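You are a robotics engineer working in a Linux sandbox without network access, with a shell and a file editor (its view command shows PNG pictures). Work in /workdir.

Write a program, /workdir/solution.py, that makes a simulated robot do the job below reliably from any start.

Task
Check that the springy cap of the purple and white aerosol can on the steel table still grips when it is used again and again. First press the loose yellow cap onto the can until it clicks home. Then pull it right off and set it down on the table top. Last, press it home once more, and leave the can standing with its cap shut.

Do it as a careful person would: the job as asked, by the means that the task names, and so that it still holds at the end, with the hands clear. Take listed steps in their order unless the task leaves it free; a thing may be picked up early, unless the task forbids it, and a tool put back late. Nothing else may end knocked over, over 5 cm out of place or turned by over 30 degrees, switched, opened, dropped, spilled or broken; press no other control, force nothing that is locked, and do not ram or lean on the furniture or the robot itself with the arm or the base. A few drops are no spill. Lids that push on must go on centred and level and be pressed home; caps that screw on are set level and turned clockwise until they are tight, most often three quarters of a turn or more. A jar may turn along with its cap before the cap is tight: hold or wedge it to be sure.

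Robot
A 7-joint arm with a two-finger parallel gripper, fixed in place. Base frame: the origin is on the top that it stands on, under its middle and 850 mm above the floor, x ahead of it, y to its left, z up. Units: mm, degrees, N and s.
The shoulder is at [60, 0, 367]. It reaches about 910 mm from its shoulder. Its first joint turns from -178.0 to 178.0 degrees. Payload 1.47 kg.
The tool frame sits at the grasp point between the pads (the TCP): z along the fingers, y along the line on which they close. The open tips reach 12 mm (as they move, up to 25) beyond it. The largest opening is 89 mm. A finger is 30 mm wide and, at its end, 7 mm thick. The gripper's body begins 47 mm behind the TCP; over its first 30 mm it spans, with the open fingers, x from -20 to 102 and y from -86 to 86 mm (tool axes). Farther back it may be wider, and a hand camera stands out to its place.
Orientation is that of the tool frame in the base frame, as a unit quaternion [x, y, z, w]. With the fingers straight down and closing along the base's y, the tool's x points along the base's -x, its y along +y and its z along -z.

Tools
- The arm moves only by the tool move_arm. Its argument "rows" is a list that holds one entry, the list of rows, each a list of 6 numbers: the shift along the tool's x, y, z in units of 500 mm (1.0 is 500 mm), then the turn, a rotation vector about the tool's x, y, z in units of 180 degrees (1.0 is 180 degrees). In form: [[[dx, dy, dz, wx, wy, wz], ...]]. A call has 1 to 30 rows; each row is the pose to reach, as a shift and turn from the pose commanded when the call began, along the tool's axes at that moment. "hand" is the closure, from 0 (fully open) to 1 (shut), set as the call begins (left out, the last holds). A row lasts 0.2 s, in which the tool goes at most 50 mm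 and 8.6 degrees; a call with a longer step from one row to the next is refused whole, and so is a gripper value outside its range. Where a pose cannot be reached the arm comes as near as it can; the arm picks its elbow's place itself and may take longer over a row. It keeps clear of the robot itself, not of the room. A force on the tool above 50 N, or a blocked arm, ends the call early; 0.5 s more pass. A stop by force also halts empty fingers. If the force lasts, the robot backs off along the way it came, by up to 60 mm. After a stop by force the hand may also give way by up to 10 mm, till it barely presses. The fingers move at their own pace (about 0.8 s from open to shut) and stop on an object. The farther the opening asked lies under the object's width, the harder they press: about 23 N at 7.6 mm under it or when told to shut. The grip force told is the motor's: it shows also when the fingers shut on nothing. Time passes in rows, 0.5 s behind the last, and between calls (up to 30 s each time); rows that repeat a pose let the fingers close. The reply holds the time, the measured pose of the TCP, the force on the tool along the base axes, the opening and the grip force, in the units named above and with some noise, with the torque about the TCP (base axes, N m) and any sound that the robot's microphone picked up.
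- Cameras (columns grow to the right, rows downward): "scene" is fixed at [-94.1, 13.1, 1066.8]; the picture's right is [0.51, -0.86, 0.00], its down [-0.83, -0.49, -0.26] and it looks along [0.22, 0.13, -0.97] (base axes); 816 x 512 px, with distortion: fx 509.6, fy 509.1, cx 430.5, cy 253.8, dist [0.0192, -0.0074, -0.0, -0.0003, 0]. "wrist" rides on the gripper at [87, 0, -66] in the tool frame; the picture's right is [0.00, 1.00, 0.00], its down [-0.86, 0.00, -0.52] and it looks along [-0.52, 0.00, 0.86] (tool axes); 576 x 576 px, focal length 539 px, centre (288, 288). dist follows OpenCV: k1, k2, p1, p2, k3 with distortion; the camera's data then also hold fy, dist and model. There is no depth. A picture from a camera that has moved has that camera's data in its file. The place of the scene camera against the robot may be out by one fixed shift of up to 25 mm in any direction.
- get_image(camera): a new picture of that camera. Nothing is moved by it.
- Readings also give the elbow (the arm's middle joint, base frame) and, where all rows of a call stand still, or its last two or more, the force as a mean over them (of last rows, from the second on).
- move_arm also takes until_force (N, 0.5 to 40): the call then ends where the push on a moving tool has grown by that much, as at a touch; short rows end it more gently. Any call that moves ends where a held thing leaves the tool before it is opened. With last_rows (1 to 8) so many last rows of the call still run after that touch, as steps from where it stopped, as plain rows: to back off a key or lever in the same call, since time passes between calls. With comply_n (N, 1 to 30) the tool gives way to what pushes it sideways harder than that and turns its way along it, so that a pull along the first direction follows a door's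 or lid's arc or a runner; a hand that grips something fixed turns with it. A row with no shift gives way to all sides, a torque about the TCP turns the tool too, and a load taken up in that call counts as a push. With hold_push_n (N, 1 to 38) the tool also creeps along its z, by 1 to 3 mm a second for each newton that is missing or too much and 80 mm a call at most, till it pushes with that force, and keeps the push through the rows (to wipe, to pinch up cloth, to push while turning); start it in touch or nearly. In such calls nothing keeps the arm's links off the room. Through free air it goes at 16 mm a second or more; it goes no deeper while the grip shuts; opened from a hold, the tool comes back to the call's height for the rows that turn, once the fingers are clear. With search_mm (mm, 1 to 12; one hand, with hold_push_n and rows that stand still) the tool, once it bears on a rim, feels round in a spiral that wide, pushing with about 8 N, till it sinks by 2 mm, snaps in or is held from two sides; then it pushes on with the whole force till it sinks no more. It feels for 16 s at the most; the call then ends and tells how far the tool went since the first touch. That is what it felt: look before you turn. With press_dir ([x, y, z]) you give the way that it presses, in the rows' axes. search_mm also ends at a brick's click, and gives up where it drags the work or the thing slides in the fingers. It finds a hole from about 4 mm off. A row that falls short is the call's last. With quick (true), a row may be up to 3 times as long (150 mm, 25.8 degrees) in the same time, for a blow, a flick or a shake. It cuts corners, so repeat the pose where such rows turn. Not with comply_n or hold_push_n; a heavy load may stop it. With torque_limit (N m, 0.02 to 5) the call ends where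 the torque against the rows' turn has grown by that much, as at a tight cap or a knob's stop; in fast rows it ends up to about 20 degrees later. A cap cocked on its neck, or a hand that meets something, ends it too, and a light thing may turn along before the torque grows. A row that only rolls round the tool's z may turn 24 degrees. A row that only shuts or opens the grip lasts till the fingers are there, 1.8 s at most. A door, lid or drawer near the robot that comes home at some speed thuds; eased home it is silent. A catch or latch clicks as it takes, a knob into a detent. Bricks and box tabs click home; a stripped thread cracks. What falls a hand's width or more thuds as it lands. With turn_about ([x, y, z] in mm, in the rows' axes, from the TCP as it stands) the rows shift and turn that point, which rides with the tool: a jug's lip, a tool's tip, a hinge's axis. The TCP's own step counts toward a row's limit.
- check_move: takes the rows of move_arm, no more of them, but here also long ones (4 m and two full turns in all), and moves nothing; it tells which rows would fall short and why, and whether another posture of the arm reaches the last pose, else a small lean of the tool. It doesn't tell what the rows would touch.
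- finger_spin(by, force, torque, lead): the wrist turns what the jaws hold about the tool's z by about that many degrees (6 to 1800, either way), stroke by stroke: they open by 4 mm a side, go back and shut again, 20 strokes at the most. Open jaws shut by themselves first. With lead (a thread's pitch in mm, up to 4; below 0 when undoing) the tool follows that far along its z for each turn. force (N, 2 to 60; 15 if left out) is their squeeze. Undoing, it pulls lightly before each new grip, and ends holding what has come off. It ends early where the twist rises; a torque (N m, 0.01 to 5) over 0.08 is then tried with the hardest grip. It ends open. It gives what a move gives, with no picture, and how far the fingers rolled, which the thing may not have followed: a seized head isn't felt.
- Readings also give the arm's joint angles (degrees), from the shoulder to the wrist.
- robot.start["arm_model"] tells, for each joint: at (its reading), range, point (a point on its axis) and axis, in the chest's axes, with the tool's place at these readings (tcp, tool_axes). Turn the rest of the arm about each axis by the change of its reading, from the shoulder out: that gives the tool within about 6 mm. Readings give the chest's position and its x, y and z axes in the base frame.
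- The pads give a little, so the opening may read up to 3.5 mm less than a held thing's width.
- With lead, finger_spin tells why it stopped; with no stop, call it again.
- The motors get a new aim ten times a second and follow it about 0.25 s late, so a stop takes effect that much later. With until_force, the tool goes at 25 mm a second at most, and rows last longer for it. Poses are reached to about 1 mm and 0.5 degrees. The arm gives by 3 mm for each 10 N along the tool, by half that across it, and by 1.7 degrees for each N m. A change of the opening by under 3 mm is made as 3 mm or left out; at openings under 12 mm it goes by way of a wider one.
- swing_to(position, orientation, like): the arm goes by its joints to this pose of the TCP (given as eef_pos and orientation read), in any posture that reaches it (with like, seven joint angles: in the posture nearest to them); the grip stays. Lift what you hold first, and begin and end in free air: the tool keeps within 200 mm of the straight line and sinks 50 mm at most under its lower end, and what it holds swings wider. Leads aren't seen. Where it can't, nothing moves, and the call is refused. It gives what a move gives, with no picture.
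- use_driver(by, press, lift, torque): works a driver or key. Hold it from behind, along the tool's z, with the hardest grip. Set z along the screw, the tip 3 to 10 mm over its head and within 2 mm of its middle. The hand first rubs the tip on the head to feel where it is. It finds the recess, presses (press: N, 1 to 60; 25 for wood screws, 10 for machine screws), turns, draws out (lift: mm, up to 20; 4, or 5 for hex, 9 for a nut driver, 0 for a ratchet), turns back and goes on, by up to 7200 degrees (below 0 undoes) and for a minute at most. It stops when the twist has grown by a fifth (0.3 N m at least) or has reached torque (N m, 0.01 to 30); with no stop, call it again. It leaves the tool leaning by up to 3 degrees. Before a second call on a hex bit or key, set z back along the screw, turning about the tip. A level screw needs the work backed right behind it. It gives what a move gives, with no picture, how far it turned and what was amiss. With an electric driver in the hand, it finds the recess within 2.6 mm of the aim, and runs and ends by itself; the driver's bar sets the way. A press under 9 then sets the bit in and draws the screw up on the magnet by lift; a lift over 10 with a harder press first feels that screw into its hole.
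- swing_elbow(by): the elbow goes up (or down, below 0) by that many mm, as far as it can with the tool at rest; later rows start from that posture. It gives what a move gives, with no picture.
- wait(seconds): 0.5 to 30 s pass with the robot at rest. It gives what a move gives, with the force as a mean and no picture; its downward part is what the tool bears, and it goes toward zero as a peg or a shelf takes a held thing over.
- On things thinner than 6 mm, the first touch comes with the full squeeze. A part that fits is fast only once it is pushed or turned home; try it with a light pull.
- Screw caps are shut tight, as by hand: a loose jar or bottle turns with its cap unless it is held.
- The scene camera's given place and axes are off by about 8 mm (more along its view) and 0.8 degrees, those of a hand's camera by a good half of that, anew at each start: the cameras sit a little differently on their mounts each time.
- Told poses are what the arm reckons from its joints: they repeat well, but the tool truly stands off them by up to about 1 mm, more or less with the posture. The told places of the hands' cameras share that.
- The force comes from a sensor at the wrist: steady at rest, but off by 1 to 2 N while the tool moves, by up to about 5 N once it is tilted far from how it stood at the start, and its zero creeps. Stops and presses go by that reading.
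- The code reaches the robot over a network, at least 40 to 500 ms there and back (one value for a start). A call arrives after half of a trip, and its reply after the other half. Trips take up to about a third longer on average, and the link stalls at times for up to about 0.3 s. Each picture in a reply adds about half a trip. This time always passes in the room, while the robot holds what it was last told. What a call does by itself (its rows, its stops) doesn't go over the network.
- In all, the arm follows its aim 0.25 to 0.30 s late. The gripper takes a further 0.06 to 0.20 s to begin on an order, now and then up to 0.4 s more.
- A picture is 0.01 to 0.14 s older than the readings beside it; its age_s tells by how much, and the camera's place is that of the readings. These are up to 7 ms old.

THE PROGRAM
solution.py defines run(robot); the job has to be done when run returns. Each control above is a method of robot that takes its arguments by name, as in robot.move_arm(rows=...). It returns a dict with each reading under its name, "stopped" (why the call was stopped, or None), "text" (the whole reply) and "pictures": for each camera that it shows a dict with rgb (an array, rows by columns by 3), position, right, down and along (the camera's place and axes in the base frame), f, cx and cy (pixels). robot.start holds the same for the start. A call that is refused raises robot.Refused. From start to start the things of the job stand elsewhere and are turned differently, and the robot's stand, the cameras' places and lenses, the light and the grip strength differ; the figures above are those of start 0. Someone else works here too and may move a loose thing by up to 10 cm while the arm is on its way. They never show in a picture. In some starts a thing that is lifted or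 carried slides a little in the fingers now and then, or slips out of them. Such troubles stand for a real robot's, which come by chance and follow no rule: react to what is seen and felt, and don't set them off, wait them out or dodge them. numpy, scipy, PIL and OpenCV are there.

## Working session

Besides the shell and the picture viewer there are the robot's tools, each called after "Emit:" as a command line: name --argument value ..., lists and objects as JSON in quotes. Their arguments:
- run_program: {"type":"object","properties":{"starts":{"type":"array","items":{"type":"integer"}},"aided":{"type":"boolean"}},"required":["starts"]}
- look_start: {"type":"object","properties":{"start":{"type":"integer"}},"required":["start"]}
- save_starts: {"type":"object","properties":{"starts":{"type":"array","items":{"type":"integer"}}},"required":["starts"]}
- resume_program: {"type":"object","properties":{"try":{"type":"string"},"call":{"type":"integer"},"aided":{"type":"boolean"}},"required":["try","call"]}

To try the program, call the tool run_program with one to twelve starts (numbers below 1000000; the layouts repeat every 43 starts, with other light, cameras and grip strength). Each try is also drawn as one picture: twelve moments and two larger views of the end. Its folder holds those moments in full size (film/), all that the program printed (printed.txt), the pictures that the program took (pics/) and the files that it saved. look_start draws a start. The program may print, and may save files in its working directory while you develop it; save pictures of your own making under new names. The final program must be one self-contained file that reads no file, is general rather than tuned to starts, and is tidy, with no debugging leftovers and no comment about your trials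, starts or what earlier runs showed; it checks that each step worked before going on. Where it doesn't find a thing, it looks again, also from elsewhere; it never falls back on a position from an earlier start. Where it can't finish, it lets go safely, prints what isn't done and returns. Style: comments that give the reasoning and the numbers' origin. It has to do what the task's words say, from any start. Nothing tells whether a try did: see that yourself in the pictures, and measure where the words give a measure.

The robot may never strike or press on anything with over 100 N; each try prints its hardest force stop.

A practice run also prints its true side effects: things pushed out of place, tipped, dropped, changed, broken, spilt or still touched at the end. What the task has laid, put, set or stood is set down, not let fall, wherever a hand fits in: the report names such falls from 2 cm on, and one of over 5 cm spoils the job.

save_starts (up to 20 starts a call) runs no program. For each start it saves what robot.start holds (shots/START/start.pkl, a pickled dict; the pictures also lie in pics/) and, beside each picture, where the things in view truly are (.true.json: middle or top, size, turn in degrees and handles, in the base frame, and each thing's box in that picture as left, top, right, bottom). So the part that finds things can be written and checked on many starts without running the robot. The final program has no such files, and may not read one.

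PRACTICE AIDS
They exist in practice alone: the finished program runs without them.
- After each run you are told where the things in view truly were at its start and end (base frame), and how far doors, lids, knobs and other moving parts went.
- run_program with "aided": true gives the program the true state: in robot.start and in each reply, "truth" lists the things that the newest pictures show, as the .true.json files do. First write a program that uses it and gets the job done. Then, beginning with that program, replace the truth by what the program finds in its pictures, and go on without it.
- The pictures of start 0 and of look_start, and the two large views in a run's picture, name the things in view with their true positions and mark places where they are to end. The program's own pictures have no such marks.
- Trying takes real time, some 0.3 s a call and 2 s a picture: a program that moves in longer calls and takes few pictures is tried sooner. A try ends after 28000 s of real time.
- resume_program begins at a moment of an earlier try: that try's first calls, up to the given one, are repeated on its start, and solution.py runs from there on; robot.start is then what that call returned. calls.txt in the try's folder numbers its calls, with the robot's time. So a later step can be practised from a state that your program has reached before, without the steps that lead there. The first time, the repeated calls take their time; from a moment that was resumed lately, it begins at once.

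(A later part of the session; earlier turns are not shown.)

View /workdir/dev/m133.jpg

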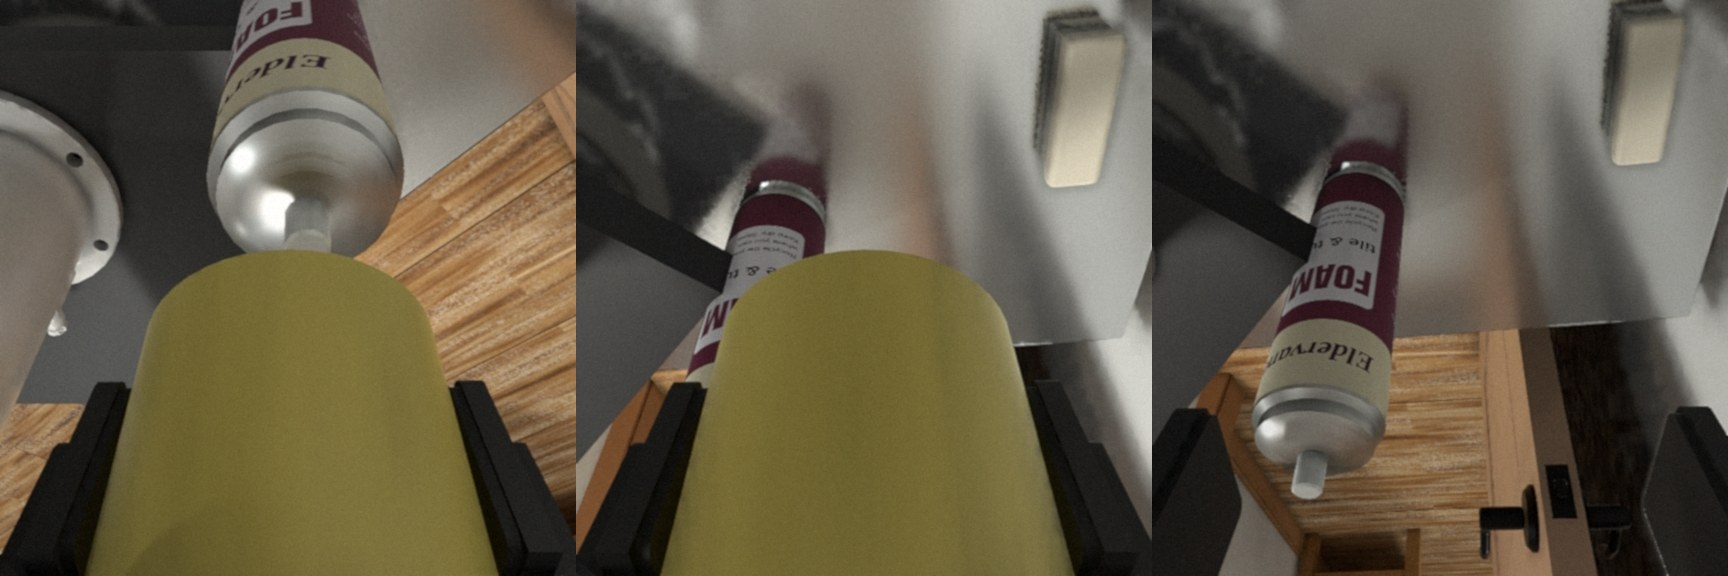

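Emit:
run_program --starts '[136,137,138,139,140,141,142,143,144,145,146,147]'

```text
start 136: the program ran to its end; ended at 174 s after 96 calls; force stops 0; side effects: none; picture: runs/115_start136/film.png
truly, at the start (base frame, mm): aerosol can middle [205.0, 142.0, 115.0], turned -130.0 degrees; white hand towel middle [205.0, 428.0, 272.0], its own corners [[140.0, 492.0, 73.0], [277.0, 367.0, 75.0], [281.0, 366.0, 107.0], [147.0, 499.0, 107.0]], 5% lying open; lever of the door to the golf den middle [496.0, -7.0, 92.0], turned to -0.0 degrees (shut 0.0, open 40.0)
truly, at the end (base frame, mm): aerosol can middle [202.0, 142.0, 115.0], turned -129.0 degrees; lid middle [202.0, 142.0, 230.0], turned -84.0 degrees; white hand towel middle [205.0, 428.0, 272.0], its own corners [[140.0, 492.0, 73.0], [277.0, 367.0, 75.0], [281.0, 366.0, 107.0], [147.0, 499.0, 107.0]], 5% lying open; nail brush middle [212.0, 354.0, 15.0], turned -45.0 degrees; lever of the door to the golf den middle [496.0, -7.0, 92.0], turned to -0.0 degrees (shut 0.0, open 40.0)
truly, parts that move: lever of the door to the golf den turns from 0 (shut) to 40 (open) degrees: -0 at the start, -0 to -0 on the way, -0 at the end
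Done: the cap clicked home, came off, was set down and clicked home again.

start 137: the program ran to its end; ended at 198 s after 98 calls; force stops 0; side effects: none; picture: runs/115_start137/film.png
truly, at the start (base frame, mm): aerosol can middle [42.0, -170.0, 115.0], turned -64.0 degrees; white hand towel middle [107.0, -448.0, 272.0], its own corners [[198.0, -447.0, 73.0], [13.0, -456.0, 75.0], [10.0, -458.0, 107.0], [198.0, -457.0, 107.0]], 5% lying open; lid middle [100.0, -280.0, 30.0], turned 180.0 degrees; nail brush middle [50.0, -400.0, 15.0], turned 180.0 degrees
truly, at the end (base frame, mm): aerosol can middle [44.0, -173.0, 115.0], turned -70.0 degrees; lid middle [44.0, -173.0, 230.0], turned 99.0 degrees; white hand towel middle [107.0, -448.0, 272.0], its own corners [[198.0, -447.0, 73.0], [13.0, -456.0, 75.0], [10.0, -458.0, 107.0], [198.0, -457.0, 107.0]], 5% lying open; nail brush middle [50.0, -400.0, 15.0], turned 180.0 degrees
Done: the cap clicked home, came off, was set down and clicked home again.

start 138: the program ran to its end; ended at 236 s after 147 calls; force stops 0; side effects: none; picture: runs/115_start138/film.png
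truly, at the start (base frame, mm): aerosol can middle [355.0, 144.0, 115.0], turned -163.0 degrees; white hand towel middle [240.0, 393.0, 272.0], its own corners [[176.0, 456.0, 73.0], [313.0, 332.0, 75.0], [317.0, 331.0, 107.0], [183.0, 464.0, 107.0]], 5% lying open; nail brush middle [247.0, 318.0, 15.0], turned -45.0 degrees; lever of the door to the golf den middle [531.0, -42.0, 92.0], turned to -0.0 degrees (shut 0.0, open 40.0); lid middle [127.0, 269.0, 30.0], turned -45.0 degrees
truly, at the end (base frame, mm): aerosol can middle [354.0, 141.0, 115.0], turned -163.0 degrees; lid middle [354.0, 141.0, 230.0], turned 79.0 degrees; white hand towel middle [240.0, 393.0, 272.0], its own corners [[176.0, 456.0, 73.0], [313.0, 332.0, 75.0], [317.0, 331.0, 107.0], [183.0, 464.0, 107.0]], 5% lying open; lever of the door to the golf den middle [531.0, -42.0, 92.0], turned to -0.0 degrees (shut 0.0, open 40.0); nail brush middle [247.0, 318.0, 15.0], turned -45.0 degrees
truly, parts that move: lever of the door to the golf den turns from 0 (shut) to 40 (open) degrees: -0 at the start, -0 to -0 on the way, -0 at the end
Done: the cap clicked home, came off, was set down and clicked home again.

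start 139: the program ran to its end; ended at 168 s after 104 calls; force stops 0; side effects: none; picture: runs/115_start139/film.png
truly, at the start (base frame, mm): aerosol can middle [94.0, -189.0, 115.0], turned 151.0 degrees; steel side table top [47.0, -170.0, 0.0], turned -180.0 degrees; white hand towel middle [108.0, -448.0, 272.0], its own corners [[199.0, -446.0, 73.0], [14.0, -456.0, 75.0], [11.0, -458.0, 106.0], [199.0, -457.0, 107.0]], 5% lying open; lid middle [100.0, -280.0, 30.0], turned -180.0 degrees; nail brush middle [50.0, -400.0, 15.0], turned -180.0 degrees
truly, at the end (base frame, mm): aerosol can middle [94.0, -189.0, 115.0], turned 150.0 degrees; steel side table top [47.0, -170.0, 0.0], turned -180.0 degrees; lid middle [94.0, -189.0, 230.0], turned 169.0 degrees; white hand towel middle [108.0, -448.0, 272.0], its own corners [[199.0, -446.0, 73.0], [14.0, -456.0, 75.0], [11.0, -459.0, 106.0], [199.0, -457.0, 107.0]], 5% lying open; nail brush middle [50.0, -400.0, 15.0], turned -180.0 degrees
Done: the cap clicked home, came off, was set down and clicked home again.

start 140: the program ran to its end; ended at 222 s after 114 calls; force stops 0; side effects: none; picture: runs/115_start140/film.png
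truly, at the start (base frame, mm): aerosol can middle [197.0, 220.0, 115.0], turned 36.0 degrees; white hand towel middle [239.0, 394.0, 272.0], its own corners [[173.0, 458.0, 73.0], [311.0, 334.0, 74.0], [315.0, 333.0, 106.0], [181.0, 465.0, 108.0]], 5% lying open; lid middle [127.0, 269.0, 30.0], turned -45.0 degrees; nail brush middle [247.0, 318.0, 15.0], turned -45.0 degrees
truly, at the end (base frame, mm): aerosol can middle [194.0, 218.0, 115.0], turned 36.0 degrees; lid middle [194.0, 218.0, 230.0], turned 55.0 degrees; white hand towel middle [239.0, 394.0, 272.0], its own corners [[173.0, 458.0, 73.0], [311.0, 334.0, 74.0], [315.0, 333.0, 106.0], [181.0, 465.0, 108.0]], 5% lying open; nail brush middle [247.0, 318.0, 15.0], turned -45.0 degrees
Done: the cap clicked home, came off, was set down and clicked home again.

start 141: the program ran to its end; ended at 230 s after 143 calls; force stops 0; side effects: none; picture: runs/115_start141/film.png
truly, at the start (base frame, mm): aerosol can middle [366.0, -81.0, 115.0], turned 130.0 degrees; white hand towel middle [398.0, 107.0, 272.0], its own corners [[397.0, 198.0, 73.0], [406.0, 13.0, 75.0], [408.0, 10.0, 107.0], [407.0, 198.0, 107.0]], 5% lying open
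truly, at the end (base frame, mm): aerosol can middle [366.0, -82.0, 115.0], turned 122.0 degrees; lid middle [366.0, -82.0, 230.0], turned 36.0 degrees; white hand towel middle [398.0, 108.0, 272.0], its own corners [[396.0, 199.0, 73.0], [406.0, 14.0, 75.0], [409.0, 11.0, 106.0], [406.0, 200.0, 108.0]], 5% lying open; nail brush middle [350.0, 50.0, 15.0], turned -90.0 degrees
Done: the cap clicked home, came off, was set down and clicked home again.

start 142: the program ran to its end; ended at 333 s after 168 calls; force stops 0; side effects: none; picture: runs/115_start142/film.png
truly, at the start (base frame, mm): aerosol can middle [108.0, -194.0, 115.0], turned -58.0 degrees; steel side table top [170.0, -53.0, 0.0], turned -90.0 degrees; lever of the door to the golf den middle [346.0, -505.0, 92.0], turned to -0.0 degrees (shut 0.0, open 40.0); white hand towel middle [448.0, 8.0, 272.0], its own corners [[447.0, 98.0, 73.0], [456.0, -87.0, 75.0], [458.0, -90.0, 107.0], [457.0, 98.0, 107.0]], 5% lying open
truly, at the end (base frame, mm): aerosol can middle [109.0, -190.0, 115.0], turned -60.0 degrees; steel side table top [170.0, -53.0, 0.0], turned -90.0 degrees; lid middle [109.0, -190.0, 230.0], turned -6.0 degrees; white hand towel middle [448.0, 8.0, 272.0], its own corners [[446.0, 99.0, 73.0], [459.0, -86.0, 74.0], [462.0, -89.0, 106.0], [456.0, 100.0, 108.0]], 5% lying open; nail brush middle [400.0, -50.0, 15.0], turned -90.0 degrees
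truly, parts that move: lever of the door to the golf den turns from 0 (shut) to 40 (open) degrees: -0 at the start, -0 to -0 on the way, -0 at the end; paper roll of the paper towel holder turns from 0 (shut) to 360 (open) degrees: 0 at the start, 0 to 0 on the way, 0 at the end
Done: the cap clicked home, came off, was set down and clicked home again.

start 143: the program ran to its end; ended at 201 s after 106 calls; force stops 0; side effects: none; picture: runs/115_start143/film.png
truly, at the start (base frame, mm): aerosol can middle [171.0, -175.0, 115.0], turned -139.0 degrees; steel side table top [170.0, -53.0, 0.0], turned -90.0 degrees; white hand towel middle [448.0, 7.0, 272.0], its own corners [[447.0, 98.0, 73.0], [456.0, -87.0, 75.0], [458.0, -90.0, 107.0], [457.0, 98.0, 107.0]], 5% lying open; paper roll of the paper towel holder middle [420.0, 35.0, 826.0], turned to 0.0 degrees (shut 0.0, open 360.0); lid middle [280.0, 0.0, 30.0], turned -90.0 degrees
truly, at the end (base frame, mm): aerosol can middle [172.0, -176.0, 115.0], turned -140.0 degrees; steel side table top [170.0, -53.0, 0.0], turned -90.0 degrees; lid middle [172.0, -176.0, 230.0], turned 145.0 degrees; white hand towel middle [448.0, 7.0, 272.0], its own corners [[447.0, 98.0, 73.0], [456.0, -87.0, 75.0], [458.0, -90.0, 107.0], [457.0, 98.0, 107.0]], 5% lying open; nail brush middle [400.0, -50.0, 15.0], turned -90.0 degrees
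truly, parts that move: paper roll of the paper towel holder turns from 0 (shut) to 360 (open) degrees: 0 at the start, 0 to 0 on the way, 0 at the end
Done: the cap clicked home, came off, was set down and clicked home again.

start 144: the program ran to its end; ended at 182 s after 131 calls; force stops 0; side effects: none; picture: runs/115_start144/film.png
truly, at the start (base frame, mm): aerosol can middle [29.0, -193.0, 115.0], turned -131.0 degrees; steel side table top [97.0, -120.0, 0.0], turned 180.0 degrees; white hand towel middle [157.0, -398.0, 272.0], its own corners [[248.0, -397.0, 73.0], [63.0, -406.0, 75.0], [60.0, -408.0, 107.0], [248.0, -407.0, 107.0]], 5% lying open; cold lever of the sink tap middle [656.0, -333.0, 138.0], turned to 0.0 degrees (shut 0.0, open 80.0); lid middle [150.0, -230.0, 30.0], turned 180.0 degrees
truly, at the end (base frame, mm): aerosol can middle [31.0, -195.0, 115.0], turned -129.0 degrees; lid middle [31.0, -195.0, 230.0], turned 75.0 degrees; white hand towel middle [157.0, -398.0, 272.0], its own corners [[248.0, -397.0, 73.0], [63.0, -406.0, 75.0], [60.0, -408.0, 107.0], [248.0, -407.0, 107.0]], 5% lying open; nail brush middle [100.0, -350.0, 15.0], turned 180.0 degrees
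truly, parts that move: cold lever of the sink tap turns from 0 (shut) to 80 (open) degrees: 0 at the start, 0 to 0 on the way, 0 at the end; paper roll of the paper towel holder turns from 0 (shut) to 360 (open) degrees: 0 at the start, 0 to 0 on the way, 0 at the end; lever of the door to the golf den turns from 0 (shut) to 40 (open) degrees: -0 at the start, -0 to -0 on the way, -0 at the end
Done: the cap clicked home, came off, was set down and clicked home again.

start 145: the program ran to its end; ended at 162 s after 97 calls; force stops 0; side effects: none; picture: runs/115_start145/film.png
truly, at the start (base frame, mm): aerosol can middle [200.0, -152.0, 115.0], turned 159.0 degrees; steel side table top [170.0, -3.0, 0.0], turned -90.0 degrees; white hand towel middle [448.0, 57.0, 272.0], its own corners [[447.0, 148.0, 73.0], [456.0, -37.0, 75.0], [458.0, -40.0, 107.0], [457.0, 148.0, 107.0]], 5% lying open; lever of the door to the golf den middle [345.0, -455.0, 92.0], turned to -0.0 degrees (shut 0.0, open 40.0); nail brush middle [400.0, 0.0, 15.0], turned -90.0 degrees; lid middle [280.0, 50.0, 30.0], turned -90.0 degrees
truly, at the end (base frame, mm): aerosol can middle [200.0, -151.0, 115.0], turned 159.0 degrees; steel side table top [170.0, -3.0, 0.0], turned -90.0 degrees; lid middle [200.0, -151.0, 230.0], turned -82.0 degrees; white hand towel middle [448.0, 57.0, 272.0], its own corners [[447.0, 148.0, 73.0], [456.0, -37.0, 75.0], [458.0, -40.0, 107.0], [457.0, 148.0, 107.0]], 5% lying open; lever of the door to the golf den middle [345.0, -455.0, 92.0], turned to -0.0 degrees (shut 0.0, open 40.0)
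truly, parts that move: lever of the door to the golf den turns from 0 (shut) to 40 (open) degrees: -0 at the start, -0 to -0 on the way, -0 at the end
Done: the cap clicked home, came off, was set down and clicked home again.

start 146: the program ran to its end; ended at 255 s after 143 calls; force stops 0; side effects: none; picture: runs/115_start146/film.png
truly, at the start (base frame, mm): aerosol can middle [331.0, 202.0, 115.0], turned 33.0 degrees; white hand towel middle [240.0, 393.0, 272.0], its own corners [[174.0, 457.0, 73.0], [312.0, 333.0, 74.0], [316.0, 332.0, 106.0], [182.0, 464.0, 107.0]], 5% lying open; lid middle [127.0, 269.0, 30.0], turned -45.0 degrees; nail brush middle [247.0, 318.0, 15.0], turned -45.0 degrees
truly, at the end (base frame, mm): aerosol can middle [331.0, 207.0, 115.0], turned 33.0 degrees; lid middle [331.0, 207.0, 230.0], turned 89.0 degrees; white hand towel middle [240.0, 393.0, 272.0], its own corners [[174.0, 457.0, 73.0], [312.0, 333.0, 74.0], [316.0, 332.0, 106.0], [182.0, 464.0, 107.0]], 5% lying open; nail brush middle [247.0, 318.0, 15.0], turned -45.0 degrees; lever of the door to the golf den middle [531.0, -42.0, 92.0], turned to -0.0 degrees (shut 0.0, open 40.0)
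truly, parts that move: lever of the door to the golf den turns from 0 (shut) to 40 (open) degrees: -0 at the start, -0 to -0 on the way, -0 at the end
Done: the cap clicked home, came off, was set down and clicked home again.

start 147: the program ran to its end; ended at 170 s after 99 calls; force stops 0; side effects: none; picture: runs/115_start147/film.png
truly, at the start (base frame, mm): aerosol can middle [107.0, -221.0, 115.0], turned -34.0 degrees; steel side table top [170.0, -53.0, 0.0], turned -90.0 degrees; white hand towel middle [448.0, 8.0, 272.0], its own corners [[447.0, 98.0, 73.0], [456.0, -87.0, 75.0], [458.0, -90.0, 107.0], [457.0, 98.0, 107.0]], 5% lying open; nail brush middle [400.0, -50.0, 15.0], turned -90.0 degrees
truly, at the end (base frame, mm): aerosol can middle [104.0, -222.0, 115.0], turned -31.0 degrees; lid middle [104.0, -222.0, 230.0], turned -161.0 degrees; white hand towel middle [448.0, 8.0, 272.0], its own corners [[447.0, 98.0, 73.0], [456.0, -87.0, 75.0], [458.0, -90.0, 107.0], [457.0, 98.0, 107.0]], 5% lying open; lever of the door to the golf den middle [346.0, -505.0, 92.0], turned to -0.0 degrees (shut 0.0, open 40.0)
truly, parts that move: lever of the door to the golf den turns from 0 (shut) to 40 (open) degrees: -0 at the start, -0 to -0 on the way, -0 at the end
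Done: the cap clicked home, came off, was set down and clicked home again.
```

View /workdir/runs/115_start142/film.png

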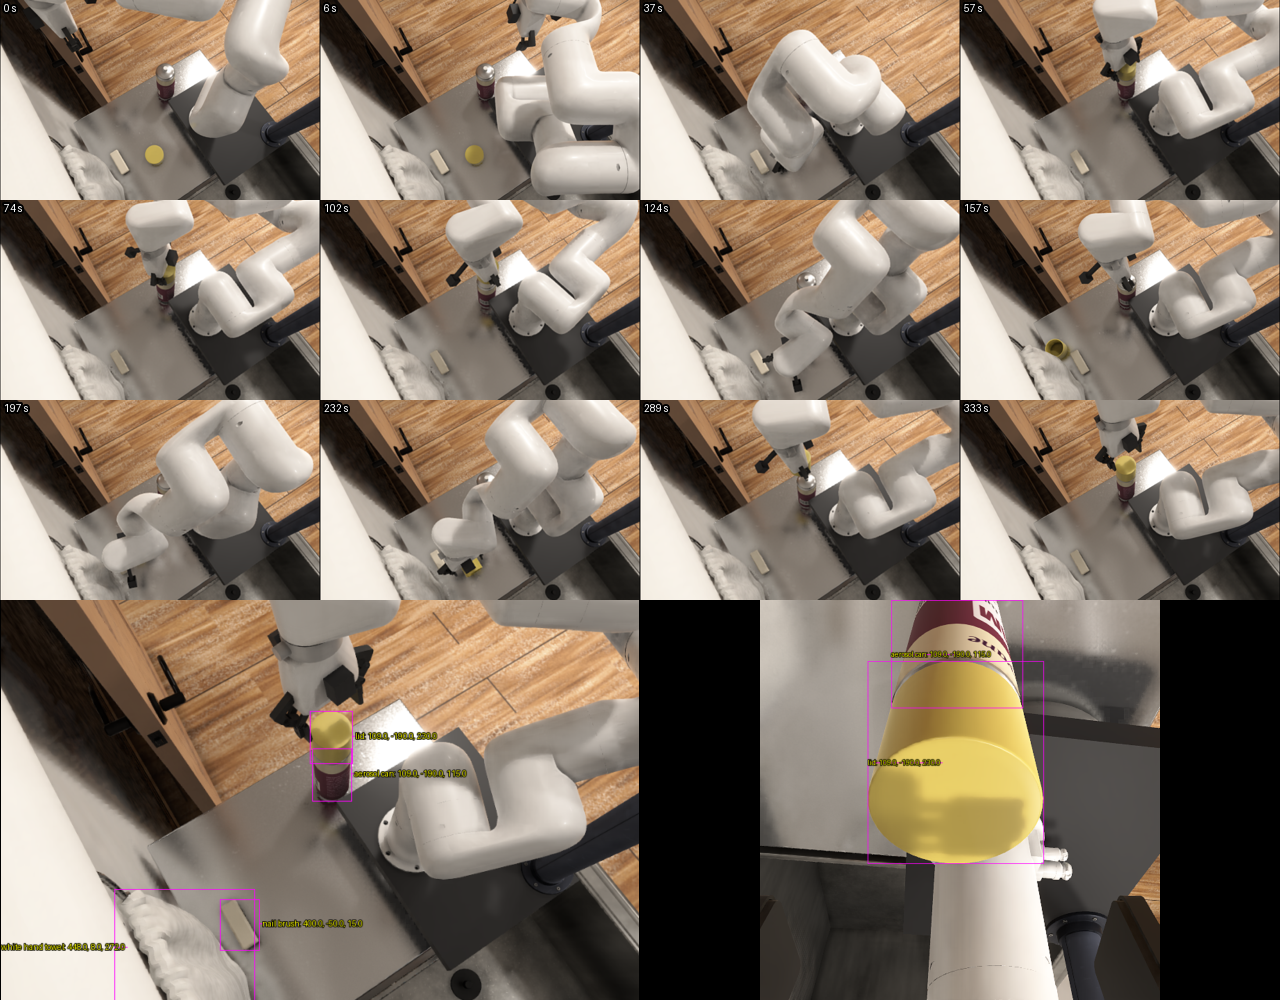

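View /workdir/runs/115_start145/film.png

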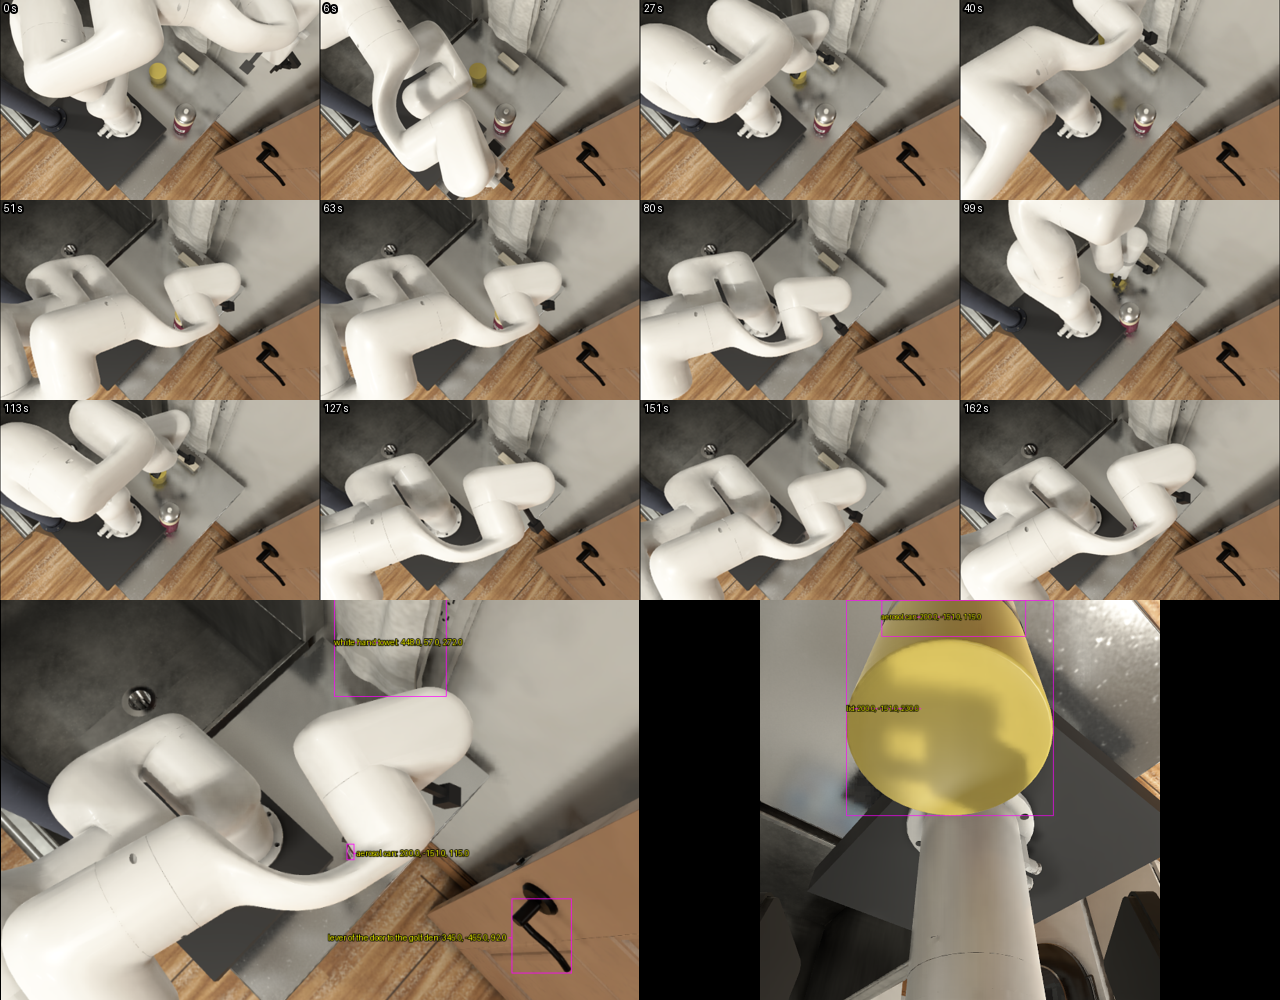

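```bash
cd /workdir; for d in runs/114_* runs/115_*; do echo $d $(grep -c swing_to $d/calls.txt) swings $(grep -c get_image $d/calls.txt) pics $(ls $d/pics | grep -c 'scene.png') scene; done; cat dev/dbg.py
```

```text
runs/114_start121 10 swings 18 pics 3 scene
runs/114_start122 10 swings 20 pics 3 scene
runs/114_start123 10 swings 18 pics 3 scene
runs/114_start124 8 swings 16 pics 2 scene
runs/114_start126 9 swings 24 pics 3 scene
runs/114_start128 9 swings 16 pics 2 scene
runs/114_start129 5 swings 16 pics 3 scene
runs/114_start131 6 swings 18 pics 3 scene
runs/114_start132 6 swings 17 pics 3 scene
runs/114_start133 24 swings 38 pics 15 scene
runs/114_start134 6 swings 16 pics 3 scene
runs/114_start135 5 swings 14 pics 2 scene
runs/115_start136 5 swings 16 pics 2 scene
runs/115_start137 5 swings 15 pics 2 scene
runs/115_start138 6 swings 19 pics 3 scene
runs/115_start139 5 swings 17 pics 2 scene
runs/115_start140 5 swings 16 pics 2 scene
runs/115_start141 6 swings 17 pics 3 scene
runs/115_start142 15 swings 25 pics 4 scene
runs/115_start143 6 swings 18 pics 3 scene
runs/115_start144 11 swings 19 pics 4 scene
runs/115_start145 10 swings 16 pics 3 scene
runs/115_start146 6 swings 22 pics 3 scene
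runs/115_start147 11 swings 20 pics 4 scene


# ---- development logging (not part of the final program)
import sys, json, builtins
_log = open('log.txt', 'w')
def print(*a):
    builtins.print(*a, file=_log, flush=True)
    if a and isinstance(a[0], str) and (a[0].startswith(('Done', 'Not', '!'))): builtins.print(*a)
np.set_printoptions(precision=1, suppress=True, linewidth=200)
MODEL = {'at': [61.01, -27.9, -29.81, 118.78, -13.46, 86.06, -144.97], 'range': [[-175.0, 175.0], [-116.0, 118.0], [-175.0, 175.0], [-3.0, 181.0], [-175.0, 175.0], [-95.0, 178.0], [-175.0, 175.0]], 'point': [[60.0, 0.0, 0.0], [60.0, 0.0, 0.0], [-6.5, -119.9, 259.0], [35.9, -97.4, 280.3], [330.1, 87.4, 331.6], [330.1, 87.4, 331.6], [392.2, 131.1, 234.5]], 'axis': [[0.0, 0.0, 1.0], [-0.8747, 0.4847, 0.0], [-0.2268, -0.4093, 0.8838], [-0.546, 0.8049, 0.2326], [0.8161, 0.5737, -0.0697], [-0.5751, 0.8181, 0.0004], [-0.001, -0.0002, -1.0]], 'slides': [False, False, False, False, False, False, False], 'tcp': [392.0, 131.1, 84.7], 'tool_axes': [[-1.0, -0.0014, 0.001], [-0.0014, 1.0, -0.0002], [-0.001, -0.0002, -1.0]]}
LIMIT = 700
class Spy:
    def __init__(s, r):
        s.r = r; s.start = r.start; s.Refused = r.Refused; s.n = 0; s.start.setdefault('arm_model', MODEL); s.truth = {}; s.log = []; s.last = r.start
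    def where(s):
        f = sys._getframe(2); names = []
        while f and f.f_code.co_name != 'run':
            if f.f_code.co_name not in ('follow', 'move', 'shift', 'g', '<genexpr>', 'swing', 'swing_round', 'look', 'command', 'seen_from', 'look_for'): names.append(f.f_code.co_name)
            f = f.f_back
        return '/'.join(names[::-1]).replace('go_over/go_over', 'go_over').replace('go_over_can/', '')
    def __getattr__(s, name):
        def g(**k):
            s.n += 1
            if s.n > LIMIT: raise RuntimeError('too many calls')
            try: o = getattr(s.r, name)(**k)
            except s.r.Refused as e:
                print(s.n, s.where(), 'REFUSED', name, str(e)[:100], np.round(k.get('like', 0))); raise
            if name == 'get_image':
                s.truth = {t['name']: t for t in o.get('truth', []) or [] if t['name'] in ('lid', 'aerosol can')}
                s.log.append(dict(n=s.n, cam=k['camera'], where=s.where(), truth=s.truth, p=list(s.last['eef_pos']), q=list(s.last['orientation']), w=s.last['grip_width']))
                json.dump(s.log, open('piclog.json', 'w'), default=lambda a: np.asarray(a).tolist())
                print(s.n, s.where(), 'PIC', k['camera'], [(n[:3], t['centre'], t['tilt']) for n, t in s.truth.items()])
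            elif name == 'check_move':
                if 'short' in o['text']: print(s.n, s.where(), 'CHECK', o['text'][:130])
            elif 'eef_pos' in o:
                s.last = o
                extra = [l[:110] for l in o['text'].split('\n') if l.startswith('heard') or 'reach' in l or 'leant' in l]
                print(s.n, 't%.0f' % o['time'], s.where() + ('' if name == 'move_arm' else '/' + name), np.array(o['eef_pos']), 'F', np.array(o.get('mean force', o['force'])), 'w', o['grip_width'], 'g', o['grasp_force'],
                      np.round(o['joint angles']).astype(int) if 'go_over' in s.where() or name == 'swing_to' or 'pick_cap' in s.where() or 'tiptest' in s.where() else '', 'E', np.round([*polar(np.array(o['elbow'])), o['elbow'][2]]).astype(int), (o['stopped'] or '')[:64], extra or '')
            return o
        return g
def _show(tag, f):
    print('    ', tag, *([f.foot, np.degrees(f.axis[:2]), 'sup', f.support] if isinstance(f, Fit) else [f]))
def _wrap(cls, name, tag):
    old = getattr(cls, name)
    def g(*a, **k):
        f = old(*a, **k); _show(tag, f); return f
    setattr(cls, name, g)
_wrap(Picture, 'standing_can', 'can'); _wrap(Picture, 'cap_on', 'seated'); _wrap(Picture, 'by_its_ends', 'cap'); _wrap(Job, 'held_cap', 'held')
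_run = run
def run(robot):
    _run(Spy(robot))
```

Emit:
run_program --starts '[148,149,150,151,152,153,154,155,156,157,158,159]'

```text
start 148: the program ran to its end; ended at 181 s after 110 calls; force stops 0; side effects: none; picture: runs/116_start148/film.png
truly, at the start (base frame, mm): aerosol can middle [230.0, 190.0, 115.0], turned -138.0 degrees; white hand towel middle [240.0, 393.0, 272.0], its own corners [[173.0, 457.0, 73.0], [312.0, 334.0, 74.0], [317.0, 332.0, 106.0], [181.0, 464.0, 108.0]], 5% lying open; lid middle [127.0, 269.0, 30.0], turned -45.0 degrees; nail brush middle [247.0, 318.0, 15.0], turned -45.0 degrees
truly, at the end (base frame, mm): aerosol can middle [232.0, 189.0, 115.0], turned -140.0 degrees; lid middle [232.0, 189.0, 230.0], turned 66.0 degrees; white hand towel middle [240.0, 393.0, 272.0], its own corners [[173.0, 457.0, 73.0], [312.0, 334.0, 74.0], [317.0, 332.0, 106.0], [181.0, 464.0, 108.0]], 5% lying open; nail brush middle [247.0, 318.0, 15.0], turned -45.0 degrees; lever of the door to the golf den middle [531.0, -42.0, 92.0], turned to -0.0 degrees (shut 0.0, open 40.0)
truly, parts that move: lever of the door to the golf den turns from 0 (shut) to 40 (open) degrees: -0 at the start, -0 to -0 on the way, -0 at the end
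Done: the cap clicked home, came off, was set down and clicked home again.

start 149: the program ran to its end; ended at 229 s after 119 calls; force stops 0; side effects: none; picture: runs/116_start149/film.png
truly, at the start (base frame, mm): aerosol can middle [419.0, 217.0, 115.0], turned 119.0 degrees; white hand towel middle [240.0, 393.0, 272.0], its own corners [[175.0, 456.0, 73.0], [312.0, 333.0, 75.0], [316.0, 332.0, 106.0], [182.0, 464.0, 107.0]], 5% lying open; paper roll of the paper towel holder middle [201.0, 393.0, 826.0], turned to 0.0 degrees (shut 0.0, open 360.0); lid middle [127.0, 269.0, 30.0], turned -45.0 degrees; nail brush middle [247.0, 318.0, 15.0], turned -45.0 degrees
truly, at the end (base frame, mm): aerosol can middle [417.0, 220.0, 115.0], turned 116.0 degrees; lid middle [417.0, 220.0, 230.0], turned 80.0 degrees; white hand towel middle [240.0, 393.0, 272.0], its own corners [[175.0, 456.0, 73.0], [312.0, 333.0, 75.0], [316.0, 332.0, 106.0], [182.0, 464.0, 107.0]], 5% lying open; nail brush middle [247.0, 318.0, 15.0], turned -45.0 degrees; lever of the door to the golf den middle [531.0, -42.0, 92.0], turned to -0.0 degrees (shut 0.0, open 40.0)
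truly, parts that move: paper roll of the paper towel holder turns from 0 (shut) to 360 (open) degrees: 0 at the start, 0 to 0 on the way, 0 at the end; lever of the door to the golf den turns from 0 (shut) to 40 (open) degrees: -0 at the start, -0 to -0 on the way, -0 at the end
Done: the cap clicked home, came off, was set down and clicked home again.

start 150: the program ran to its end; ended at 208 s after 112 calls; force stops 0; side effects: none; picture: runs/116_start150/film.png
truly, at the start (base frame, mm): aerosol can middle [67.0, -222.0, 115.0], turned -57.0 degrees; steel side table top [83.0, -158.0, 0.0], turned -135.0 degrees; white hand towel middle [322.0, -311.0, 272.0], its own corners [[385.0, -245.0, 73.0], [262.0, -383.0, 75.0], [261.0, -387.0, 106.0], [393.0, -252.0, 107.0]], 5% lying open; nail brush middle [248.0, -318.0, 15.0], turned -135.0 degrees; lid middle [198.0, -198.0, 30.0], turned -135.0 degrees; lever of the door to the golf den middle [-113.0, -602.0, 92.0], turned to -0.0 degrees (shut 0.0, open 40.0)
truly, at the end (base frame, mm): aerosol can middle [67.0, -220.0, 115.0], turned -55.0 degrees; steel side table top [83.0, -158.0, 0.0], turned -135.0 degrees; lid middle [67.0, -220.0, 230.0], turned -170.0 degrees; white hand towel middle [322.0, -311.0, 272.0], its own corners [[385.0, -245.0, 73.0], [262.0, -383.0, 75.0], [261.0, -387.0, 106.0], [393.0, -252.0, 107.0]], 5% lying open; nail brush middle [248.0, -318.0, 15.0], turned -135.0 degrees
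truly, parts that move: lever of the door to the golf den turns from 0 (shut) to 40 (open) degrees: -0 at the start, -0 to -0 on the way, -0 at the end
Done: the cap clicked home, came off, was set down and clicked home again.

start 151: the program ran to its end; ended at 218 s after 113 calls; force stops 0; side effects: none; picture: runs/116_start151/film.png
truly, at the start (base frame, mm): aerosol can middle [277.0, -102.0, 115.0], turned -126.0 degrees; white hand towel middle [398.0, 107.0, 272.0], its own corners [[397.0, 198.0, 73.0], [406.0, 13.0, 75.0], [408.0, 10.0, 107.0], [407.0, 198.0, 107.0]], 5% lying open; lid middle [230.0, 100.0, 30.0], turned -90.0 degrees
truly, at the end (base frame, mm): aerosol can middle [277.0, -102.0, 115.0], turned -134.0 degrees; steel side table top [120.0, 47.0, 0.0], turned -90.0 degrees; lid middle [277.0, -102.0, 230.0], turned 118.0 degrees; white hand towel middle [398.0, 108.0, 272.0], its own corners [[396.0, 199.0, 73.0], [406.0, 14.0, 74.0], [408.0, 11.0, 106.0], [406.0, 199.0, 107.0]], 5% lying open; nail brush middle [350.0, 50.0, 15.0], turned -90.0 degrees; lever of the door to the golf den middle [295.0, -405.0, 92.0], turned to -0.0 degrees (shut 0.0, open 40.0)
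truly, parts that move: lever of the door to the golf den turns from 0 (shut) to 40 (open) degrees: -0 at the start, -0 to -0 on the way, -0 at the end
Done: the cap clicked home, came off, was set down and clicked home again.

start 152: the program ran to its end; ended at 170 s after 96 calls; force stops 0; side effects: none; picture: runs/116_start152/film.png
truly, at the start (base frame, mm): aerosol can middle [28.0, -225.0, 115.0], turned -125.0 degrees; steel side table top [83.0, -158.0, 0.0], turned -135.0 degrees; white hand towel middle [322.0, -311.0, 272.0], its own corners [[386.0, -246.0, 73.0], [262.0, -383.0, 75.0], [261.0, -387.0, 106.0], [393.0, -253.0, 107.0]], 5% lying open
truly, at the end (base frame, mm): aerosol can middle [29.0, -225.0, 115.0], turned -125.0 degrees; steel side table top [83.0, -158.0, 0.0], turned -135.0 degrees; lid middle [29.0, -225.0, 230.0], turned 166.0 degrees; white hand towel middle [322.0, -311.0, 272.0], its own corners [[386.0, -246.0, 73.0], [262.0, -383.0, 75.0], [261.0, -387.0, 106.0], [393.0, -253.0, 107.0]], 5% lying open; nail brush middle [248.0, -318.0, 15.0], turned -135.0 degrees
truly, parts that move: lever of the door to the golf den turns from 0 (shut) to 40 (open) degrees: -0 at the start, -0 to -0 on the way, -0 at the end
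Done: the cap clicked home, came off, was set down and clicked home again.

start 153: the program ran to its end; ended at 183 s after 114 calls; force stops 0; side effects: none; picture: runs/116_start153/film.png
truly, at the start (base frame, mm): aerosol can middle [52.0, -185.0, 115.0], turned -105.0 degrees; white hand towel middle [322.0, -311.0, 272.0], its own corners [[385.0, -247.0, 73.0], [261.0, -384.0, 75.0], [260.0, -387.0, 107.0], [393.0, -254.0, 107.0]], 5% lying open; lid middle [198.0, -198.0, 30.0], turned -135.0 degrees; nail brush middle [247.0, -318.0, 15.0], turned -135.0 degrees
truly, at the end (base frame, mm): aerosol can middle [52.0, -185.0, 115.0], turned -104.0 degrees; lid middle [52.0, -185.0, 230.0], turned -162.0 degrees; white hand towel middle [322.0, -311.0, 272.0], its own corners [[385.0, -247.0, 73.0], [261.0, -384.0, 75.0], [260.0, -387.0, 107.0], [393.0, -254.0, 107.0]], 5% lying open
Done: the cap clicked home, came off, was set down and clicked home again.

start 154: the program ran to its end; ended at 175 s after 99 calls; force stops 0; side effects: none; picture: runs/116_start154/film.png
truly, at the start (base frame, mm): aerosol can middle [254.0, -84.0, 115.0], turned -121.0 degrees; white hand towel middle [448.0, 107.0, 272.0], its own corners [[447.0, 198.0, 73.0], [456.0, 13.0, 75.0], [458.0, 10.0, 107.0], [457.0, 198.0, 107.0]], 5% lying open
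truly, at the end (base frame, mm): aerosol can middle [253.0, -87.0, 115.0], turned -120.0 degrees; lid middle [253.0, -87.0, 230.0], turned 151.0 degrees; white hand towel middle [448.0, 107.0, 272.0], its own corners [[447.0, 198.0, 73.0], [456.0, 13.0, 75.0], [458.0, 10.0, 107.0], [457.0, 198.0, 107.0]], 5% lying open; nail brush middle [400.0, 50.0, 15.0], turned -90.0 degrees; lever of the door to the golf den middle [345.0, -405.0, 92.0], turned to -0.0 degrees (shut 0.0, open 40.0)
truly, parts that move: lever of the door to the golf den turns from 0 (shut) to 40 (open) degrees: -0 at the start, -0 to -0 on the way, -0 at the end
Done: the cap clicked home, came off, was set down and clicked home again.

start 155: the program ran to its end; ended at 211 s after 142 calls; force stops 0; side effects: none; picture: runs/116_start155/film.png
truly, at the start (base frame, mm): aerosol can middle [348.0, 204.0, 115.0], turned -36.0 degrees; white hand towel middle [274.0, 360.0, 272.0], its own corners [[208.0, 426.0, 75.0], [346.0, 303.0, 74.0], [353.0, 299.0, 106.0], [216.0, 432.0, 108.0]], 5% lying open; lid middle [163.0, 233.0, 30.0], turned -45.0 degrees; paper roll of the paper towel holder middle [236.0, 358.0, 826.0], turned to 0.0 degrees (shut 0.0, open 360.0); nail brush middle [283.0, 283.0, 15.0], turned -45.0 degrees
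truly, at the end (base frame, mm): aerosol can middle [349.0, 203.0, 115.0], turned -35.0 degrees; lid middle [349.0, 203.0, 230.0], turned 140.0 degrees; white hand towel middle [274.0, 359.0, 272.0], its own corners [[209.0, 426.0, 75.0], [346.0, 302.0, 74.0], [352.0, 299.0, 106.0], [216.0, 432.0, 108.0]], 5% lying open; nail brush middle [283.0, 283.0, 15.0], turned -45.0 degrees; lever of the door to the golf den middle [566.0, -77.0, 92.0], turned to -0.0 degrees (shut 0.0, open 40.0)
truly, parts that move: paper roll of the paper towel holder turns from 0 (shut) to 360 (open) degrees: 0 at the start, 0 to 0 on the way, 0 at the end; lever of the door to the golf den turns from 0 (shut) to 40 (open) degrees: -0 at the start, -0 to -0 on the way, -0 at the end
Done: the cap clicked home, came off, was set down and clicked home again.

start 156: the program ran to its end; ended at 288 s after 181 calls; force stops 0; side effects: none; picture: runs/116_start156/film.png
truly, at the start (base frame, mm): aerosol can middle [393.0, 232.0, 115.0], turned 107.0 degrees; white hand towel middle [276.0, 357.0, 272.0], its own corners [[211.0, 421.0, 73.0], [348.0, 296.0, 75.0], [352.0, 295.0, 107.0], [218.0, 428.0, 107.0]], 5% lying open; lever of the door to the golf den middle [566.0, -77.0, 92.0], turned to -0.0 degrees (shut 0.0, open 40.0); nail brush middle [283.0, 283.0, 15.0], turned -45.0 degrees; lid middle [163.0, 233.0, 30.0], turned -45.0 degrees
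truly, at the end (base frame, mm): aerosol can middle [393.0, 235.0, 115.0], turned 110.0 degrees; lid middle [393.0, 235.0, 230.0], turned 159.0 degrees; white hand towel middle [275.0, 358.0, 272.0], its own corners [[209.0, 421.0, 73.0], [348.0, 298.0, 75.0], [352.0, 297.0, 106.0], [216.0, 429.0, 108.0]], 5% lying open; nail brush middle [294.0, 291.0, 15.0], turned -57.0 degrees; lever of the door to the golf den middle [566.0, -77.0, 92.0], turned to -0.0 degrees (shut 0.0, open 40.0)
truly, parts that move: lever of the door to the golf den turns from 0 (shut) to 40 (open) degrees: -0 at the start, -0 to -0 on the way, -0 at the end
Done: the cap clicked home, came off, was set down and clicked home again.

start 157: the program ran to its end; ended at 206 s after 138 calls; force stops 0; side effects: none; picture: runs/116_start157/film.png
truly, at the start (base frame, mm): aerosol can middle [286.0, 162.0, 115.0], turned -105.0 degrees; white hand towel middle [205.0, 428.0, 272.0], its own corners [[140.0, 492.0, 73.0], [277.0, 367.0, 75.0], [281.0, 366.0, 107.0], [147.0, 499.0, 107.0]], 5% lying open; nail brush middle [212.0, 354.0, 15.0], turned -45.0 degrees; lid middle [92.0, 304.0, 30.0], turned -45.0 degrees
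truly, at the end (base frame, mm): aerosol can middle [283.0, 162.0, 115.0], turned -104.0 degrees; lid middle [283.0, 162.0, 230.0], turned 107.0 degrees; white hand towel middle [205.0, 428.0, 272.0], its own corners [[140.0, 492.0, 73.0], [277.0, 367.0, 75.0], [281.0, 366.0, 107.0], [147.0, 499.0, 107.0]], 5% lying open; lever of the door to the golf den middle [496.0, -7.0, 92.0], turned to -0.0 degrees (shut 0.0, open 40.0); nail brush middle [212.0, 354.0, 15.0], turned -45.0 degrees
truly, parts that move: lever of the door to the golf den turns from 0 (shut) to 40 (open) degrees: -0 at the start, -0 to -0 on the way, -0 at the end
Done: the cap clicked home, came off, was set down and clicked home again.

start 158: the program ran to its end; ended at 175 s after 94 calls; force stops 0; side effects: none; picture: runs/116_start158/film.png
truly, at the start (base frame, mm): aerosol can middle [155.0, -191.0, 115.0], turned 35.0 degrees; steel side table top [170.0, -53.0, 0.0], turned -90.0 degrees; white hand towel middle [448.0, 7.0, 272.0], its own corners [[447.0, 98.0, 73.0], [456.0, -87.0, 75.0], [458.0, -90.0, 107.0], [457.0, 98.0, 107.0]], 5% lying open; lever of the door to the golf den middle [345.0, -505.0, 92.0], turned to -0.0 degrees (shut 0.0, open 40.0)
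truly, at the end (base frame, mm): aerosol can middle [153.0, -190.0, 115.0], turned 36.0 degrees; steel side table top [170.0, -53.0, 0.0], turned -90.0 degrees; lid middle [153.0, -190.0, 230.0], turned -157.0 degrees; white hand towel middle [448.0, 7.0, 272.0], its own corners [[447.0, 98.0, 73.0], [456.0, -87.0, 75.0], [458.0, -90.0, 107.0], [457.0, 98.0, 107.0]], 5% lying open; nail brush middle [400.0, -50.0, 15.0], turned -90.0 degrees; lever of the door to the golf den middle [345.0, -505.0, 92.0], turned to -0.0 degrees (shut 0.0, open 40.0)
truly, parts that move: lever of the door to the golf den turns from 0 (shut) to 40 (open) degrees: -0 at the start, -0 to -0 on the way, -0 at the end; paper roll of the paper towel holder turns from 0 (shut) to 360 (open) degrees: 0 at the start, 0 to 0 on the way, 0 at the end
Done: the cap clicked home, came off, was set down and clicked home again.

start 159: the program ran to its end; ended at 233 s after 143 calls; force stops 0; side effects: none; picture: runs/116_start159/film.png
truly, at the start (base frame, mm): aerosol can middle [338.0, -132.0, 115.0], turned -146.0 degrees; white hand towel middle [398.0, 107.0, 272.0], its own corners [[397.0, 198.0, 73.0], [406.0, 13.0, 75.0], [408.0, 10.0, 107.0], [407.0, 198.0, 107.0]], 5% lying open; nail brush middle [350.0, 50.0, 15.0], turned -90.0 degrees; lid middle [230.0, 100.0, 30.0], turned -90.0 degrees; lever of the door to the golf den middle [295.0, -405.0, 92.0], turned to -0.0 degrees (shut 0.0, open 40.0)
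truly, at the end (base frame, mm): aerosol can middle [340.0, -133.0, 115.0], turned -149.0 degrees; lid middle [340.0, -133.0, 230.0], turned 24.0 degrees; white hand towel middle [398.0, 108.0, 272.0], its own corners [[396.0, 199.0, 73.0], [406.0, 14.0, 75.0], [409.0, 11.0, 106.0], [406.0, 199.0, 107.0]], 5% lying open; nail brush middle [350.0, 50.0, 15.0], turned -90.0 degrees; lever of the door to the golf den middle [295.0, -405.0, 92.0], turned to -0.0 degrees (shut 0.0, open 40.0)
truly, parts that move: lever of the door to the golf den turns from 0 (shut) to 40 (open) degrees: -0 at the start, -0 to -0 on the way, -0 at the end
Done: the cap clicked home, came off, was set down and clicked home again.
```

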